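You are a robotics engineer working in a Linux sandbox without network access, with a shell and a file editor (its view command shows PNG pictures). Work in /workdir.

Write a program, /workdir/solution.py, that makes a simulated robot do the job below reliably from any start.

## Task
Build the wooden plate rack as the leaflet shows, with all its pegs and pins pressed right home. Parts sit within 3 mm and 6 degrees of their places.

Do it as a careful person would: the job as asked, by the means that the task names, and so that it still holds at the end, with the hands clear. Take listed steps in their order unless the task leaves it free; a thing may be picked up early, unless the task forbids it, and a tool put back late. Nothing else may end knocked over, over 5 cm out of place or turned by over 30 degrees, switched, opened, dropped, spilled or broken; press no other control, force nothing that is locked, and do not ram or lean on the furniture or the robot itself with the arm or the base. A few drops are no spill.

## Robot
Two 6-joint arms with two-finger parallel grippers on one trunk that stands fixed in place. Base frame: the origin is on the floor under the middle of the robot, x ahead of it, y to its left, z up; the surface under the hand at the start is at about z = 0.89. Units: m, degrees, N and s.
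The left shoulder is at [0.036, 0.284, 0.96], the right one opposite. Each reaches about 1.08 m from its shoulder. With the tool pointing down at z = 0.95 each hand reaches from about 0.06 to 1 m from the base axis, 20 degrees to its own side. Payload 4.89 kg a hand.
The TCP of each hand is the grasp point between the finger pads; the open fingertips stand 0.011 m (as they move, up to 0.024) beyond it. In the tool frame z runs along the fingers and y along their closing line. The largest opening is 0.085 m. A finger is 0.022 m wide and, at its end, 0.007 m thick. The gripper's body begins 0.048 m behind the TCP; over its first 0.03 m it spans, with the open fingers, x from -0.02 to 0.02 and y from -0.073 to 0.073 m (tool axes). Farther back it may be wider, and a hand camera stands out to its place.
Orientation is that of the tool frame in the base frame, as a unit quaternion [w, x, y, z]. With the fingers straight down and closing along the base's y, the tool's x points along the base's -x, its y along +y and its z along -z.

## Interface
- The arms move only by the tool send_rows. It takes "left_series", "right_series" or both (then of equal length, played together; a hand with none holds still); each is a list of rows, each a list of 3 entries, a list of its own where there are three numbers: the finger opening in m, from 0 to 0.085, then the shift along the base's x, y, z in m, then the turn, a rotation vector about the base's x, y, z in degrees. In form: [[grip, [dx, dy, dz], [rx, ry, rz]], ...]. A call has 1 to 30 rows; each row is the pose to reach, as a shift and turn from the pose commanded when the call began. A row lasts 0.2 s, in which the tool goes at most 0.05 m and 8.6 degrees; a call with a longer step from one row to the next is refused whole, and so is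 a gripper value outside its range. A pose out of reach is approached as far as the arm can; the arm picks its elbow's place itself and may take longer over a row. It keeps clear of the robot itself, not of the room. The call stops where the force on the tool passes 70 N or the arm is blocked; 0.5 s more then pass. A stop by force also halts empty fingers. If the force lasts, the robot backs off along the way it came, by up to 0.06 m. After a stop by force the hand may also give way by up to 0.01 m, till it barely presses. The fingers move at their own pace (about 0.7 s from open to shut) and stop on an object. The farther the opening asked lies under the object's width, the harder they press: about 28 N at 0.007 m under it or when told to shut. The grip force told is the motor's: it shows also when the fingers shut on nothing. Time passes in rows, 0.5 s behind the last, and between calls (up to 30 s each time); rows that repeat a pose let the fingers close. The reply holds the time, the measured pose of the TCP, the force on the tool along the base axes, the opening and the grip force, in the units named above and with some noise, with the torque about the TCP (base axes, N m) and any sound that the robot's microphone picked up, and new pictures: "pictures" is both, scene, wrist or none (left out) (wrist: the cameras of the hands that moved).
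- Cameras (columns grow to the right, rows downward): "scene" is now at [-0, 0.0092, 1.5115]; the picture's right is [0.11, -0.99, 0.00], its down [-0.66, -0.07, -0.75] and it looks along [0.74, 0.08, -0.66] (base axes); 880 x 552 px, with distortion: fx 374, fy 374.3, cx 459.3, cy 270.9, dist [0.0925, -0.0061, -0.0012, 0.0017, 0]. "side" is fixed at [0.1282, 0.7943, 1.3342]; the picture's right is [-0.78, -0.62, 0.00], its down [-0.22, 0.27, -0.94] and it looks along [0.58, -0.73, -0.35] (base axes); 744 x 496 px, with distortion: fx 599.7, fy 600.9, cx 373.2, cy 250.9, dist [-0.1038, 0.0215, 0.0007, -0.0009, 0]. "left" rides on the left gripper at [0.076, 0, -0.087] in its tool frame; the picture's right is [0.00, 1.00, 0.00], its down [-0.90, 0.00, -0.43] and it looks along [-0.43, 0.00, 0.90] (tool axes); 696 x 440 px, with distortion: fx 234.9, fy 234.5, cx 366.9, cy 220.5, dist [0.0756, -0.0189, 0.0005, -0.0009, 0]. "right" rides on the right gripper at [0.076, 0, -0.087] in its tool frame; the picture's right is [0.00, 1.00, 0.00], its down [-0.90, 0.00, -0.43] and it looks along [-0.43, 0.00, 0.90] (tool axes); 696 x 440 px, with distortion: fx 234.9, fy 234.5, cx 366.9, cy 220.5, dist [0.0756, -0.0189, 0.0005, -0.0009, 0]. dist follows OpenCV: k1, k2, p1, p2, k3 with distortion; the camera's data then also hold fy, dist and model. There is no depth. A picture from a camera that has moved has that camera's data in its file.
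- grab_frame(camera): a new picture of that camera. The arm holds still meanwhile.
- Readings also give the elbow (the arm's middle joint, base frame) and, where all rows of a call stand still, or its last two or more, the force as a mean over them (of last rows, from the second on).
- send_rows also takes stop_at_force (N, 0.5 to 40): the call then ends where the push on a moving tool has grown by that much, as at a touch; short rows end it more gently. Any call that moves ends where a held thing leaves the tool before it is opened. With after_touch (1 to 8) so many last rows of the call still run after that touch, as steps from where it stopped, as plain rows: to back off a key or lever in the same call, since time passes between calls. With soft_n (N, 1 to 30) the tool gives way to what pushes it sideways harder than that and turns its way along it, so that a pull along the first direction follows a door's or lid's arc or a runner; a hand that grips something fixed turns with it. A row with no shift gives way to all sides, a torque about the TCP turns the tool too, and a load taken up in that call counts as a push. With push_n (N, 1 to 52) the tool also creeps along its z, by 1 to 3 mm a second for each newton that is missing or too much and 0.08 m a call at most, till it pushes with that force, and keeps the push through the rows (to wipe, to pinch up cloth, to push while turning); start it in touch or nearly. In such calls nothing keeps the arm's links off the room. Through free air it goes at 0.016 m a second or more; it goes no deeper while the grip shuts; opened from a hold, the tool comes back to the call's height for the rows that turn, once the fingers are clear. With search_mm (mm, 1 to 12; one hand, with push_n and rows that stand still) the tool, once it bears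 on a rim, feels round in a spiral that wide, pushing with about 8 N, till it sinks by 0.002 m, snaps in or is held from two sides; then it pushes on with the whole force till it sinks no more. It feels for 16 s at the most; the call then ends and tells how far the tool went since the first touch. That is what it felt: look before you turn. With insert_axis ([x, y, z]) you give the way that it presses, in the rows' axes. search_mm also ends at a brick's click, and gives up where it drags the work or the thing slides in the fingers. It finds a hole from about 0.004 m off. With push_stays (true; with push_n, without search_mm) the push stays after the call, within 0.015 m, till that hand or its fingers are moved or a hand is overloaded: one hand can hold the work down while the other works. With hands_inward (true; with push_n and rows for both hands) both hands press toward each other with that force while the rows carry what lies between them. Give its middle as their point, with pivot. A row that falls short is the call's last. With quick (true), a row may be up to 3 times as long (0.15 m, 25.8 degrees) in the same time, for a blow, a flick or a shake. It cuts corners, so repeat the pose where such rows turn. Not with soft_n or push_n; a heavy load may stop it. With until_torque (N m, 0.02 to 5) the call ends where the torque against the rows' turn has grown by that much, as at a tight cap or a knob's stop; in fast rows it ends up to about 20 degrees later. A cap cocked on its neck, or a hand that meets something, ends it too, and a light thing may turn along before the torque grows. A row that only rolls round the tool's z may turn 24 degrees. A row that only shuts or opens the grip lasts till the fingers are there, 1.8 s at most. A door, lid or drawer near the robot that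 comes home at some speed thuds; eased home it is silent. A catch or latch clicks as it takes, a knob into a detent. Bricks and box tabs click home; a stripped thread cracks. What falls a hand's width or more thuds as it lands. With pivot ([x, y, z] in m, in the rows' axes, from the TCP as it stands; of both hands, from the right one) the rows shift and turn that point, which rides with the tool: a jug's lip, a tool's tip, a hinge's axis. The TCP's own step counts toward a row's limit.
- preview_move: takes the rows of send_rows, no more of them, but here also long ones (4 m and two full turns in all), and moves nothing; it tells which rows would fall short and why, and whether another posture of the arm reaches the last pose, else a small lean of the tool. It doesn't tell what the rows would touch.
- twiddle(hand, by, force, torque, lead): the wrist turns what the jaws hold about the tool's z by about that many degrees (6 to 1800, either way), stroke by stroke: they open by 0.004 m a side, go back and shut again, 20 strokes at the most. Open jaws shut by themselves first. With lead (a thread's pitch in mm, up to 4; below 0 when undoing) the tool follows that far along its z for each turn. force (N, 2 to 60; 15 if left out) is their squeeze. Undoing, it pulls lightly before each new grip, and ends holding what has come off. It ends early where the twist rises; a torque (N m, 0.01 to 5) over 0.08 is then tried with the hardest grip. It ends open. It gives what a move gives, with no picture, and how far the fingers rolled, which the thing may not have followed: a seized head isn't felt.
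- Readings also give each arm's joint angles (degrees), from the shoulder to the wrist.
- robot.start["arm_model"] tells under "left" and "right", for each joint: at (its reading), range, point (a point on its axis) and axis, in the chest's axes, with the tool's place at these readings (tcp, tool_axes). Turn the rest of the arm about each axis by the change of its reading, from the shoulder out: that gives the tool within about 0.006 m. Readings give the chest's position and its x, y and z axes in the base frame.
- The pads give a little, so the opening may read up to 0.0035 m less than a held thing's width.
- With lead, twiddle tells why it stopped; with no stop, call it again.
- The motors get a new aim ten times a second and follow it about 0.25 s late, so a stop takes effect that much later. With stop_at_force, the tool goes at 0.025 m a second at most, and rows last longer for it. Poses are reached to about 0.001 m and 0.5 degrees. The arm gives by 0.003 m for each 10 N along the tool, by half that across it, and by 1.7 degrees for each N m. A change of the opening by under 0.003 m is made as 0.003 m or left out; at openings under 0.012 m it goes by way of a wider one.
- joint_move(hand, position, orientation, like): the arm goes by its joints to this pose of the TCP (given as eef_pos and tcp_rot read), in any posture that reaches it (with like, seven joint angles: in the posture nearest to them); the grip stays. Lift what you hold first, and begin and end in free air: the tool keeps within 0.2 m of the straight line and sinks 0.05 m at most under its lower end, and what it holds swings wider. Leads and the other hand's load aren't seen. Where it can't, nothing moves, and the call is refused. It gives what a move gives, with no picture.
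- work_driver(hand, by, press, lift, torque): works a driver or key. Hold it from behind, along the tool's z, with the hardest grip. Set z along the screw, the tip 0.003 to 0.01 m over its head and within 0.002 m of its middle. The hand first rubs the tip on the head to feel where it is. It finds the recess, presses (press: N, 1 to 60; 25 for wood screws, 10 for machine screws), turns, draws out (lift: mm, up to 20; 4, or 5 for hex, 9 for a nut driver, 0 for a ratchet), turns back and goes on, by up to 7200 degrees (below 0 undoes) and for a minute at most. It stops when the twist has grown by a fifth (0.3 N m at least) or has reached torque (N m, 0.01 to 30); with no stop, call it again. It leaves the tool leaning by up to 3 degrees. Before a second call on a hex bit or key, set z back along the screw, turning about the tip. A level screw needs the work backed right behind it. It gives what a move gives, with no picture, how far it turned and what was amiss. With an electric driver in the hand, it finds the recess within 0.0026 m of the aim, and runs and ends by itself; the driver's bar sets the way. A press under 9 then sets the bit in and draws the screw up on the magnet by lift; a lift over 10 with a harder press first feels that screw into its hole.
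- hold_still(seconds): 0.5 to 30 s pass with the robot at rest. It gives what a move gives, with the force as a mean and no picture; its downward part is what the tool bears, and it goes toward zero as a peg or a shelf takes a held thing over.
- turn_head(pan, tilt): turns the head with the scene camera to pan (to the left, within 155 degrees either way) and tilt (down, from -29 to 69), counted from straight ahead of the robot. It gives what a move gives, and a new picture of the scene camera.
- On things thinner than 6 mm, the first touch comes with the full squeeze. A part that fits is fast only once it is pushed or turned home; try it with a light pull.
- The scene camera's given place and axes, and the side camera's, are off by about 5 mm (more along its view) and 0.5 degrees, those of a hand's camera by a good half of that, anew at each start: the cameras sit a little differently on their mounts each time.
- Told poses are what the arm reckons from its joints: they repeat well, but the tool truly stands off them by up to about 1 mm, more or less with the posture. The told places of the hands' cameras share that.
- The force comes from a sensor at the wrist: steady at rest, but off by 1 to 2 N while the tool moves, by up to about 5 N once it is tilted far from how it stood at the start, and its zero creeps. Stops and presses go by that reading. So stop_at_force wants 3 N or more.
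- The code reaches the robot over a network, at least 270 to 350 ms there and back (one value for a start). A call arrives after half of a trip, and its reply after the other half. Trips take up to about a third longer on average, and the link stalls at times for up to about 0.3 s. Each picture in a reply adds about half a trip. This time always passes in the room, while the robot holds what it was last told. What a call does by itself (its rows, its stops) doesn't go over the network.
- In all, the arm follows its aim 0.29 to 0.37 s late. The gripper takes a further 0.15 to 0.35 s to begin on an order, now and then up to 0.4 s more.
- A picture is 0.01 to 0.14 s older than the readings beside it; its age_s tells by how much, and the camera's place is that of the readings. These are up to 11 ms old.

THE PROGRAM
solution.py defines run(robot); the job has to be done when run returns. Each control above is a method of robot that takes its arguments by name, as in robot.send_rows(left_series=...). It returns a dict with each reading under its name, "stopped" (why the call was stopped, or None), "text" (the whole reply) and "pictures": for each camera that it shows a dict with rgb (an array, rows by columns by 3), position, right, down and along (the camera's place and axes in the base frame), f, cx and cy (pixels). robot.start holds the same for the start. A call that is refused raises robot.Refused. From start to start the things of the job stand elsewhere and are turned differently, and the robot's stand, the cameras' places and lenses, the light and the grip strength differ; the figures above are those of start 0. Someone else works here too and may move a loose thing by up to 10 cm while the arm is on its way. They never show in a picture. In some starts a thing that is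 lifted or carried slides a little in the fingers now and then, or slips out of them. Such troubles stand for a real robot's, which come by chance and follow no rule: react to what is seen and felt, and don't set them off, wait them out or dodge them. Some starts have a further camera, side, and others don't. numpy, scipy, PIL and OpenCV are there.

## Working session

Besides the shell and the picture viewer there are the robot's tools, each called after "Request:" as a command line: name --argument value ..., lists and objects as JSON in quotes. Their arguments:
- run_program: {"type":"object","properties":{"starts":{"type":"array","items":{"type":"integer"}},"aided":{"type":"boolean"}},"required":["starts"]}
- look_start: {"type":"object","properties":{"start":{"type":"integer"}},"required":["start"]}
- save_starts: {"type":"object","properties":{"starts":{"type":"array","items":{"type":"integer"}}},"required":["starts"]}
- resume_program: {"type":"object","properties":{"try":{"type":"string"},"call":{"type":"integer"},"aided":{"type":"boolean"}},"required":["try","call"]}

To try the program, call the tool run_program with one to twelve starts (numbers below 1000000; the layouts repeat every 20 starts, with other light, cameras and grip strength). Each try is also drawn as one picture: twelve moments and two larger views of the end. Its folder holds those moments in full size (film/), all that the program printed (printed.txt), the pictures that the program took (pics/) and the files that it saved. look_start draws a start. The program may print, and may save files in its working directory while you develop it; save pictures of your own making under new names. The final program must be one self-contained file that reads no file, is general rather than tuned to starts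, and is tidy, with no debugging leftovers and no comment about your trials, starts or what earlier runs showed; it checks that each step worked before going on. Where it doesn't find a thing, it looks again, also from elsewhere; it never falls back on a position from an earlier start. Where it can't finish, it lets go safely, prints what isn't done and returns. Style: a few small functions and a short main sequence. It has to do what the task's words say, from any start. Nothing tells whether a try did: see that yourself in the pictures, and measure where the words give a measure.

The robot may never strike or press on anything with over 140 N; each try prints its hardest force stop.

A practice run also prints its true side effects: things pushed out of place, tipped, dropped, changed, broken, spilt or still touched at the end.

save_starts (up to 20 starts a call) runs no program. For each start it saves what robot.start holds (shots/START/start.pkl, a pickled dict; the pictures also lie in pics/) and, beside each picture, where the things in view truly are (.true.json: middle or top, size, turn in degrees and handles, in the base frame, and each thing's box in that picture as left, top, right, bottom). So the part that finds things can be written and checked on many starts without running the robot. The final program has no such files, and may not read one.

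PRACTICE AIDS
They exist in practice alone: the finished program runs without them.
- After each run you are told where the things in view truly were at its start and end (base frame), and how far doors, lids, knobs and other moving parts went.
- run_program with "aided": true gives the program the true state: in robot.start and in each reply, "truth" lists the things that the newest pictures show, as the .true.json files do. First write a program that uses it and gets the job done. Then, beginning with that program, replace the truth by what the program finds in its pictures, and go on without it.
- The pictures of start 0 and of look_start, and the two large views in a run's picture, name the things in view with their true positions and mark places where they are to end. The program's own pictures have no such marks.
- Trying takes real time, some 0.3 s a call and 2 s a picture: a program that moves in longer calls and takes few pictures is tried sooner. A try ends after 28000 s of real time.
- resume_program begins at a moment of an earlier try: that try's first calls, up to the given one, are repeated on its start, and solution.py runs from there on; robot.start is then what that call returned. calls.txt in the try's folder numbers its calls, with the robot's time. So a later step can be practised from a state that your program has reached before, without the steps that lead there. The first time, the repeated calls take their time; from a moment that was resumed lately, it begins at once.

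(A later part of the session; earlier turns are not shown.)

View /workdir/v/m0.png

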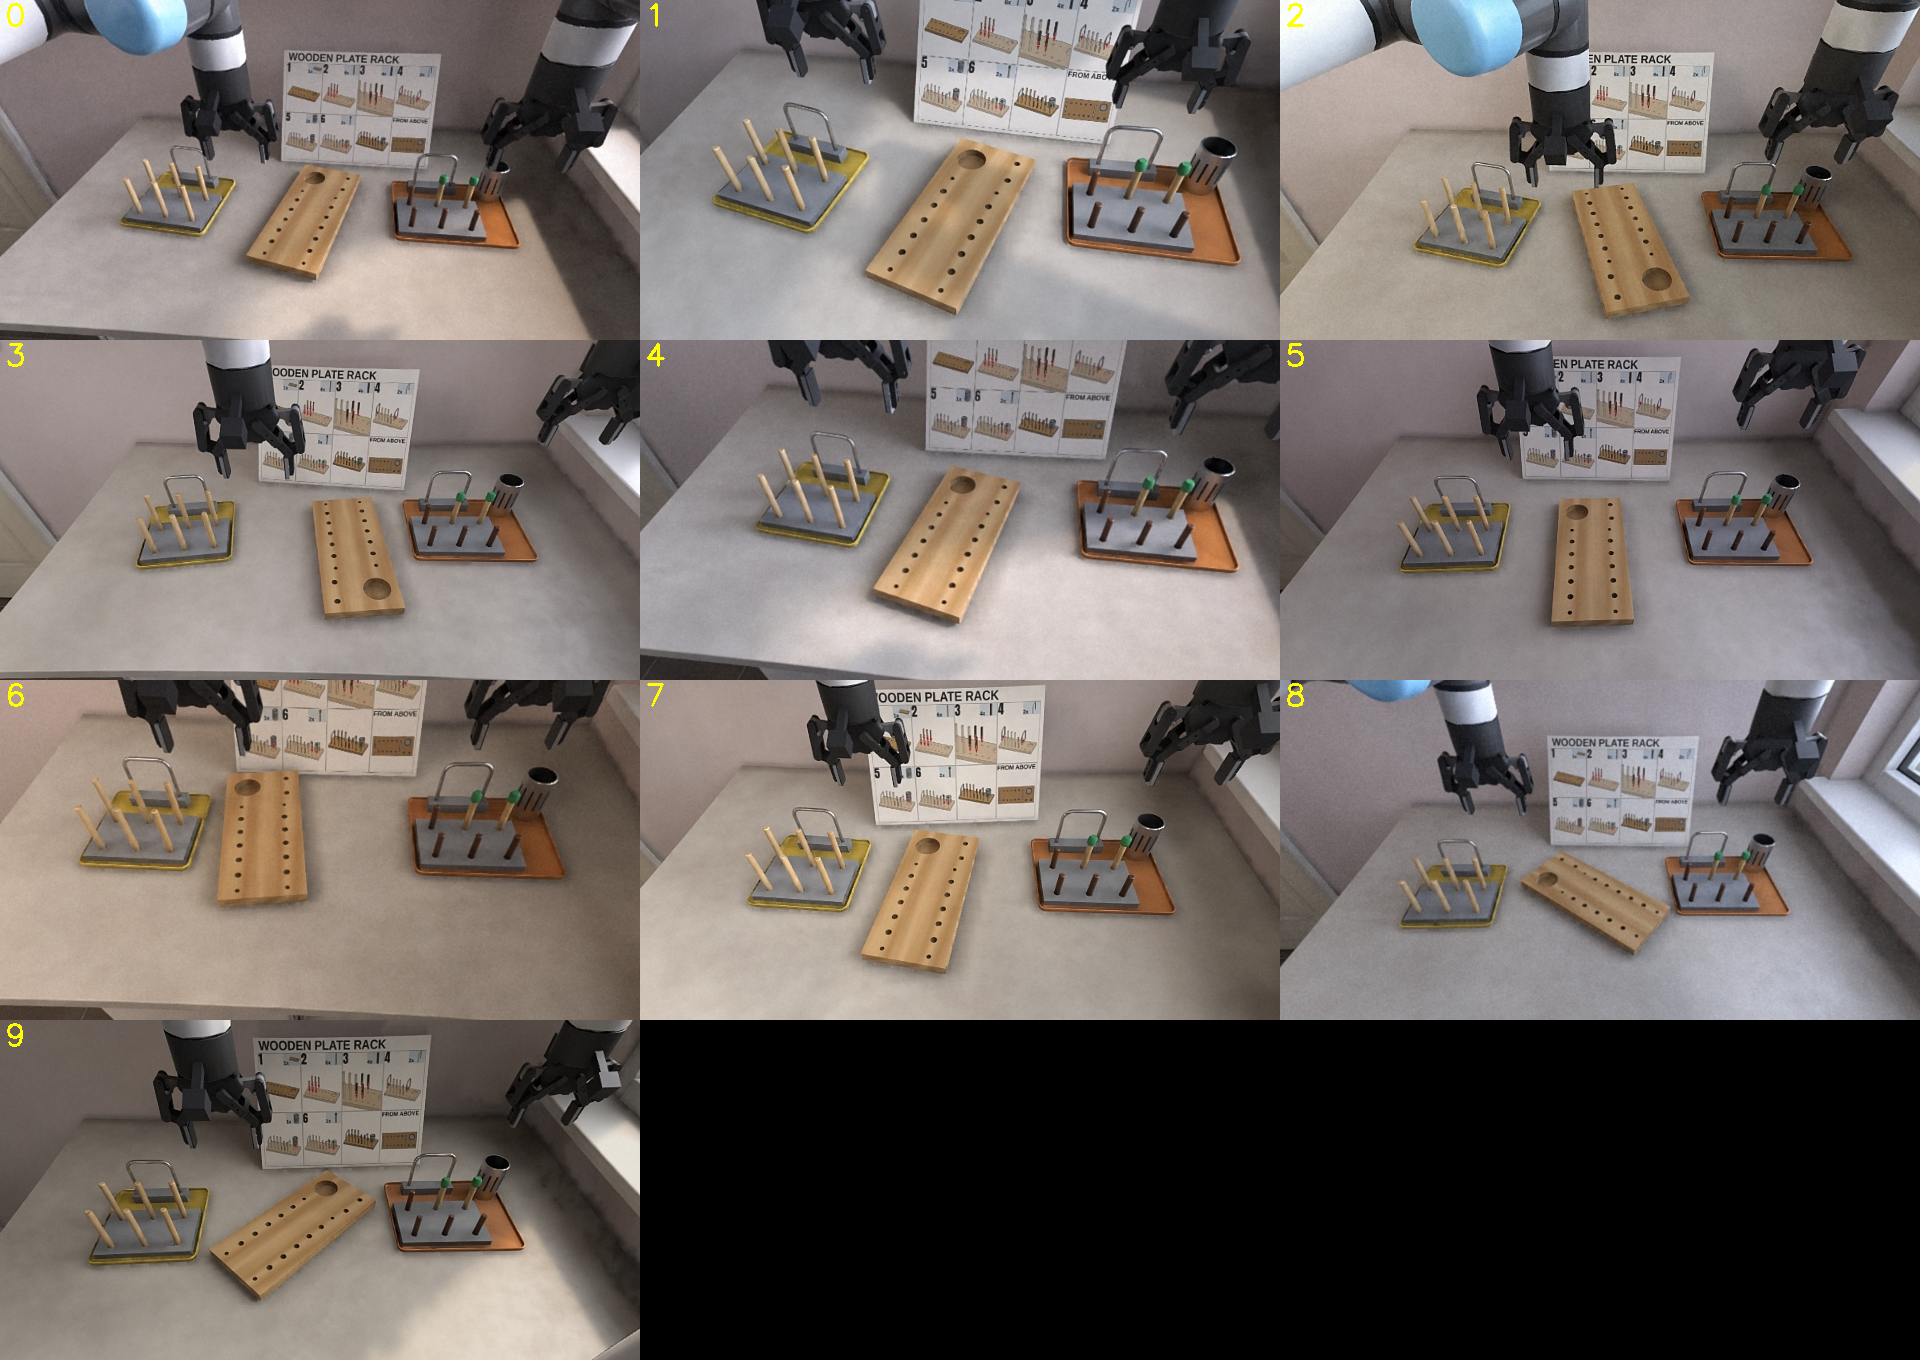

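View /workdir/v/m1.png

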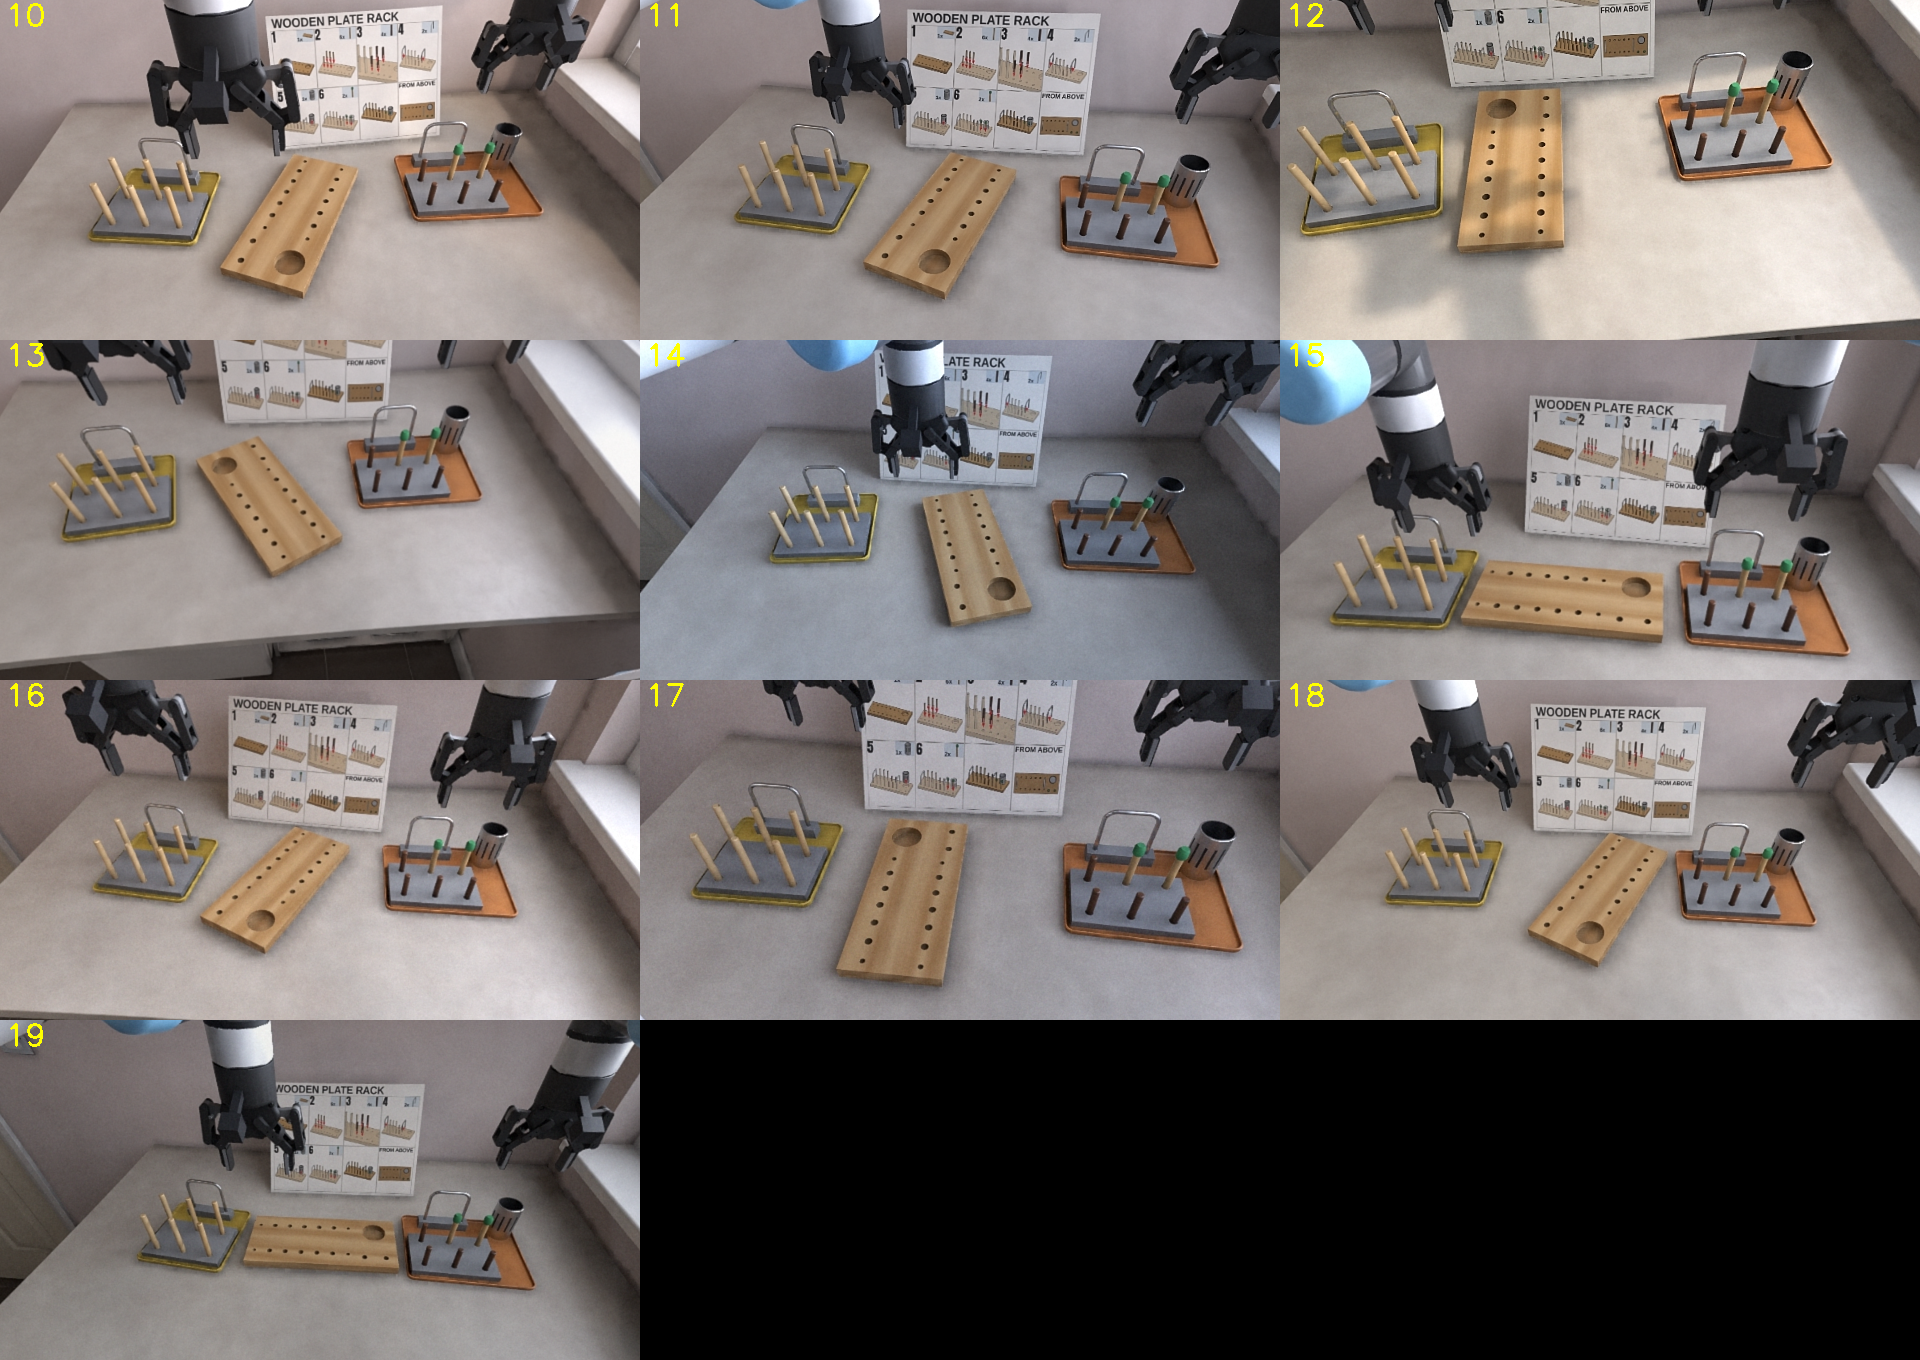

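```bash
cd /workdir; cat > dev.py <<'E'
import json,pickle,numpy as np,cv2
def load(path):
    c=json.load(open(path+'.json')); c={k:(np.array(v) if isinstance(v,list) else v) for k,v in c.items()}
    c['rgb']=cv2.imread(path+'.png')[:,:,::-1].copy(); return c
def K(c): return np.array([[c['f'],0,c['cx']],[0,c.get('fy',c['f']),c['cy']],[0,0,1]])
def R(c): return np.array([c['right'],c['down'],c['along']])
def rays(c,uv):
    p=cv2.undistortPoints(np.array(uv,float).reshape(-1,1,2),K(c),np.array(c['dist'],float)).reshape(-1,2)
    d=np.c_[p,np.ones(len(p))]@R(c); return d/np.linalg.norm(d,axis=1)[:,None]
def proj(c,P):
    P=np.array(P,float).reshape(-1,3); q=(P-c['position'])@R(c).T
    return cv2.projectPoints(q,np.zeros(3),np.zeros(3),K(c),np.array(c['dist'],float))[0].reshape(-1,2)
def onz(c,uv,z):
    d=rays(c,uv); return c['position']+d*((z-c['position'][2])/d[:,2])[:,None]
def tri(obs):
    A=np.zeros((3,3));b=np.zeros(3)
    for c,uv in obs:
        d=rays(c,[uv])[0];M=np.eye(3)-np.outer(d,d);A+=M;b+=M@c['position']
    return np.linalg.solve(A,b)
def ortho(c,x0,x1,y0,y1,z,res=0.0005):
    xs=np.arange(x1,x0,-res);ys=np.arange(y1,y0,-res)
    X,Y=np.meshgrid(xs,ys,indexing='ij')
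    uv=proj(c,np.c_[X.ravel(),Y.ravel(),np.full(X.size,z)]).reshape(*X.shape,2).astype(np.float32)
    return cv2.remap(c['rgb'],uv[...,0],uv[...,1],cv2.INTER_CUBIC)
def save(p,rgb): cv2.imwrite(p,np.ascontiguousarray(rgb[:,:,::-1]) if rgb.ndim==3 else rgb)
E
python3 - <<'E'
from dev import *
a=load('shots/0/pics/000_scene');b=load('shots/0/pics/000_side')
print(tri([(a,(424,110)),(b,(158,140))]),tri([(a,(581,114)),(b,(325,114))]),onz(a,[(422,222),(574,228)],0.89),onz(b,[(212,292),(372,245)],0.89))
c=load('shots/15/pics/000_scene')
save('v/a.png',cv2.resize(c['rgb'][100:280,370:600],None,fx=6,fy=6,interpolation=cv2.INTER_CUBIC))
E
```

```text
[1.05924267 0.22009535 1.15100163] [ 1.05200185 -0.19882626  1.15225334] [[ 0.89635631  0.21390514  0.89      ]
 [ 0.91013532 -0.22084345  0.89      ]] [[ 0.9637657   0.20806318  0.89      ]
 [ 0.89231175 -0.16471184  0.89      ]]
```

View /workdir/v/a.png

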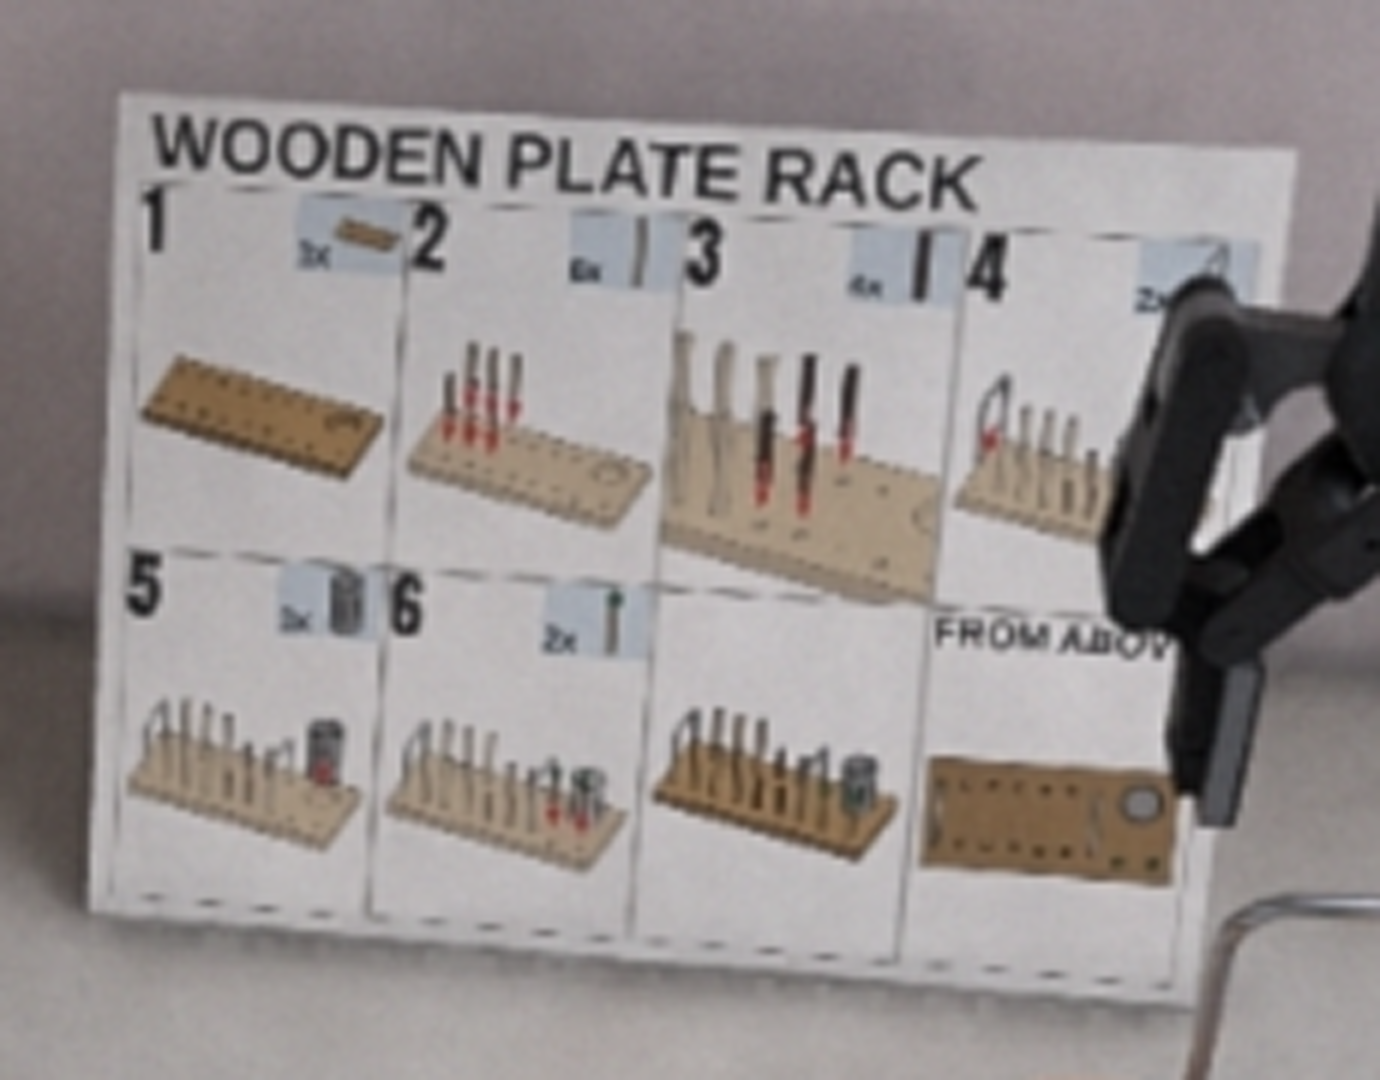

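```bash
cd /workdir; cat > mot.py <<'E'
import numpy as np
from scipy.spatial.transform import Rotation as Rot
DOWN=Rot.from_quat([0,1,0,0])
def ori(yaw=0,pitch=0):
    return Rot.from_euler('z',yaw,degrees=True)*Rot.from_euler('y',-pitch,degrees=True)*DOWN
class Arm:
    def __init__(s,robot,side):
        s.robot=robot;s.side=side;s.last=robot.start;s.grip=min(0.085,robot.start[side+'_gripper_width']);s.sync()
    def sync(s):
        s.p=np.array(s.last[s.side+'_eef_pos']);w,x,y,z=s.last[s.side+'_tcp_rot'];s.r=Rot.from_quat([x,y,z,w])
    def move(s,p=None,r=None,grip=None,step=0.04,hold=0,**kw):
        p=s.p if p is None else np.array(p,float);r=s.r if r is None else r
        if grip is not None:s.grip=grip
        d=p-s.p;rv=(r*s.r.inv()).as_rotvec(degrees=True)
        n=int(max(1,np.ceil(np.linalg.norm(d)/step),np.ceil(np.linalg.norm(rv)/8)))
        rows=[[s.grip,(d*k/n).tolist(),(rv*k/n).tolist()] for k in range(1,n+1)]
        rows+=[rows[-1]]*hold
        s.last=s.robot.send_rows(**{s.side+'_series':rows},**kw)
        s.p,s.r=p,r
        if s.last['stopped']: s.sync()
        return s.last
E
cat > solution.py <<'E'
import sys; sys.path.insert(0,'/workdir')
E
cat mot.py > solution.py; cat >> solution.py <<'E'
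def run(robot):
    L=Arm(robot,'left');Rr=Arm(robot,'right')
    def shot(a,p,r):
        o=a.move(p,r,hold=1)
        print(o['text'])
        robot.grab_frame(camera=a.side)
    shot(L,[0.82,0.12,1.09],ori(0,45))
    shot(L,[0.88,0.12,1.11],ori(0,45))
    shot(L,[0.88,-0.0,1.11],ori(0,45))
    shot(L,[0.75,0.12,1.09],ori(0,0))
    shot(L,[0.6,0.1,1.05],ori(0,0))
    shot(L,[0.55,0.1,0.97],ori(0,0))
    shot(L,[0.5,0.12,1.09],ori(0,0))
    shot(L,[0.52,0.42,1.09],ori(0,0))
    shot(L,[0.62,0.42,1.05],ori(0,0))
    shot(Rr,[0.52,-0.22,1.09],ori(0,0))
    shot(Rr,[0.62,-0.22,1.05],ori(0,0))
E
```

```text
(no output)
```

Request:
run_program --starts '[0]'

```text
start 0: the program ran to its end; ended at 26 s after 22 calls; force stops 0; side effects: none; picture: runs/002_start0/film.png
truly, at the start (base frame, m): plate rack board middle [0.68, 0.107, 0.902], turned -13.0 degrees; steel hoop middle [0.785, 0.433, 0.952], turned -6.0 degrees; steel hoop middle [0.81, -0.195, 0.951], turned 0.0 degrees; steel spoon pot middle [0.798, -0.33, 0.941], turned -90.0 degrees; long peg middle [0.64, 0.514, 0.951], turned -96.0 degrees; long peg middle [0.633, 0.448, 0.951], turned -96.0 degrees; long peg middle [0.627, 0.382, 0.951], turned -96.0 degrees; long peg middle [0.717, 0.506, 0.951], turned -96.0 degrees; long peg middle [0.71, 0.44, 0.951], turned -96.0 degrees; long peg middle [0.703, 0.375, 0.951], turned -96.0 degrees; short peg middle [0.658, -0.134, 0.929], turned -90.0 degrees; short peg middle [0.658, -0.2, 0.929], turned -90.0 degrees; short peg middle [0.658, -0.266, 0.929], turned -90.0 degrees; short peg middle [0.735, -0.134, 0.929], turned -90.0 degrees; green-tipped pin middle [0.735, -0.2, 0.946], turned -90.0 degrees; green-tipped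 pin middle [0.735, -0.266, 0.946], turned -90.0 degrees
truly, at the end (base frame, m): plate rack board middle [0.68, 0.107, 0.902], turned -13.0 degrees; steel hoop middle [0.785, 0.433, 0.952], turned -6.0 degrees; steel hoop middle [0.81, -0.195, 0.951], turned 0.0 degrees; steel spoon pot middle [0.798, -0.33, 0.941], turned -90.0 degrees; long peg middle [0.64, 0.514, 0.951], turned -96.0 degrees; long peg middle [0.633, 0.448, 0.951], turned -96.0 degrees; long peg middle [0.627, 0.382, 0.951], turned -96.0 degrees; long peg middle [0.717, 0.506, 0.951], turned -96.0 degrees; long peg middle [0.71, 0.44, 0.951], turned -96.0 degrees; long peg middle [0.703, 0.375, 0.951], turned -96.0 degrees; short peg middle [0.658, -0.134, 0.929], turned -90.0 degrees; short peg middle [0.658, -0.2, 0.929], turned -90.0 degrees; short peg middle [0.658, -0.266, 0.929], turned -90.0 degrees; short peg middle [0.735, -0.134, 0.929], turned -90.0 degrees; green-tipped pin middle [0.735, -0.2, 0.946], turned -90.0 degrees; green-tipped pin middle [0.735, -0.266, 0.946], turned -90.0 degrees
], [-0.0001, 1.0, 0.0], [0.0, 0.0, 1.0]]
head pan, tilt: [6.1, 41.7]
time_s: 21.2
left_eef_pos: [0.6205, 0.4201, 1.0503]
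left_tcp_rot: [0.0, 0.001, 1.0, 0.001]
left_ft_force: [-0.2, 0.1, 0.3]
left_ft_torque: [0.0, -0.04, 0.02]
left_gripper_width: 0.0851
left_finger_force: 0.0
left_joint angles: [-13.8, 8.4, 0.0, 94.6, 103.0, 90.1, -13.9]
left_elbow: [0.122, 0.428, 1.3801]
right_eef_pos: [0.5042, -0.2442, 1.1911]
right_tcp_rot: [0.0, -0.001, 1.0, 0.0]
right_ft_force: [-0.4, 0.1, 0.1]
right_ft_torque: [-0.01, -0.05, 0.0]
right_gripper_width: 0.0851
right_finger_force: 0.0
right_joint angles: [5.3, -4.1, 0.0, 86.9, 82.8, 90.0, 5.2]
right_elbow: [0.0289, -0.4161, 1.384]
left joints allow a turn about the tool's z of: [160.0, -180.0]
chest position: [0.0, 0.0001, 0.9599]
chest axes: [[1.0, -0.0001, 0.0], [0.0001, 1.0, -0.0001], [0.0, 0.0001, 1.0]]
head pan, tilt: [6.1, 41.7]
time_s: 23.3
left_eef_pos: [0.6201, 0.4202, 1.0506]
left_tcp_rot: [0.0, 0.001, 1.0, 0.001]
left_ft_force: [-0.7, -0.2, -0.2]
left_ft_torque: [0.04, -0.1, 0.01]
left_gripper_width: 0.0851
left_finger_force: 0.1
left_joint angles: [-13.8, 8.3, 0.0, 94.7, 103.1, 90.1, -13.9]
left_elbow: [0.1221, 0.428, 1.3809]
right_eef_pos: [0.5197, -0.22, 1.0901]
right_tcp_rot: [0.0, -0.001, 1.0, 0.0]
right_ft_force: [-0.3, 0.1, 0.2]
right_ft_torque: [-0.02, -0.05, 0.0]
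right_gripper_width: 0.0851
right_finger_force: 0.1
right_joint angles: [8.0, -0.7, 0.0, 98.5, 97.7, 90.0, 7.9]
right_elbow: [0.054, -0.4139, 1.385]
right joints allow a turn about the tool's z of: [160.0, -180.0]
chest position: [-0.0001, -0.0, 0.9599]
chest axes: [[1.0, 0.0, 0.0], [0.0, 1.0, 0.0], [0.0, 0.0, 1.0]]
head pan, tilt: [6.1, 41.7]
time_s: 25.5
left_eef_pos: [0.6198, 0.4198, 1.0501]
left_tcp_rot: [0.001, 0.001, 1.0, 0.001]
left_ft_force: [-0.5, 0.7, -0.1]
left_ft_torque: [-0.1, -0.04, 0.0]
left_gripper_width: 0.0851
left_finger_force: 0.0
left_joint angles: [-13.8, 8.3, 0.0, 94.8, 103.2, 90.1, -13.9]
left_elbow: [0.121, 0.4281, 1.381]
right_eef_pos: [0.6206, -0.22, 1.0499]
right_tcp_rot: [-0.001, -0.001, 1.0, 0.0]
right_ft_force: [-0.3, -0.3, -0.5]
right_ft_torque: [0.04, -0.04, 0.0]
right_gripper_width: 0.0851
right_finger_force: 0.1
right_joint angles: [6.6, 13.2, 0.0, 88.9, 102.0, 90.0, 6.5]
right_elbow: [0.155, -0.402, 1.374]
right joints allow a turn about the tool's z of: [160.0, -180.0]
chest position: [-0.0001, -0.0, 0.9599]
chest axes: [[1.0, 0.0001, 0.0], [-0.0001, 1.0, 0.0], [0.0, 0.0, 1.0]]
head pan, tilt: [6.1, 41.7]
```

```bash
cd /workdir; ls runs/002_start0 runs/002_start0/pics; cat runs/002_start0/calls.txt; python3 - <<'E'
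from dev import *
import glob
fs=sorted(glob.glob('runs/002_start0/pics/*.png'))
fs=[f for f in fs if not f.split('/')[-1].startswith('000')]
ims=[cv2.resize(cv2.imread(f)[::-1,::-1],None,fx=1.4,fy=1.4,interpolation=cv2.INTER_CUBIC) for f in fs]
cv2.imwrite('v/a.png',np.vstack([np.hstack(ims[0:2]),np.hstack(ims[2:4])]))
cv2.imwrite('v/b.png',np.vstack([np.hstack(ims[4:6]),np.hstack(ims[7:9]),np.hstack(ims[9:11])]))
E
```

```text
runs/002_start0:
calls.txt
film
film.png
pics
printed.txt
solution.py

runs/002_start0/pics:
000_left.json
000_left.png
000_right.json
000_right.png
000_scene.json
000_scene.png
000_side.json
000_side.png
002_left.json
002_left.png
004_left.json
004_left.png
007_left.json
007_left.png
009_left.json
009_left.png
012_left.json
012_left.png
014_left.json
014_left.png
016_left.json
016_left.png
019_left.json
019_left.png
021_left.json
021_left.png
023_right.json
023_right.png
026_right.json
026_right.png
1 2.6 s send_rows
2 2.9 s grab_frame
3 4.5 s send_rows
4 4.8 s grab_frame
5 6.6 s send_rows
6 6.9 s grab_frame
7 9.3 s send_rows
8 9.6 s grab_frame
9 11.6 s send_rows
10 11.9 s grab_frame
11 13.7 s send_rows
12 14.0 s grab_frame
13 16.0 s send_rows
14 16.3 s grab_frame
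15 19.1 s send_rows
16 19.4 s grab_frame
17 21.2 s send_rows
18 21.5 s grab_frame
19 23.3 s send_rows
20 23.6 s grab_frame
21 25.5 s send_rows
22 25.8 s grab_frame
```

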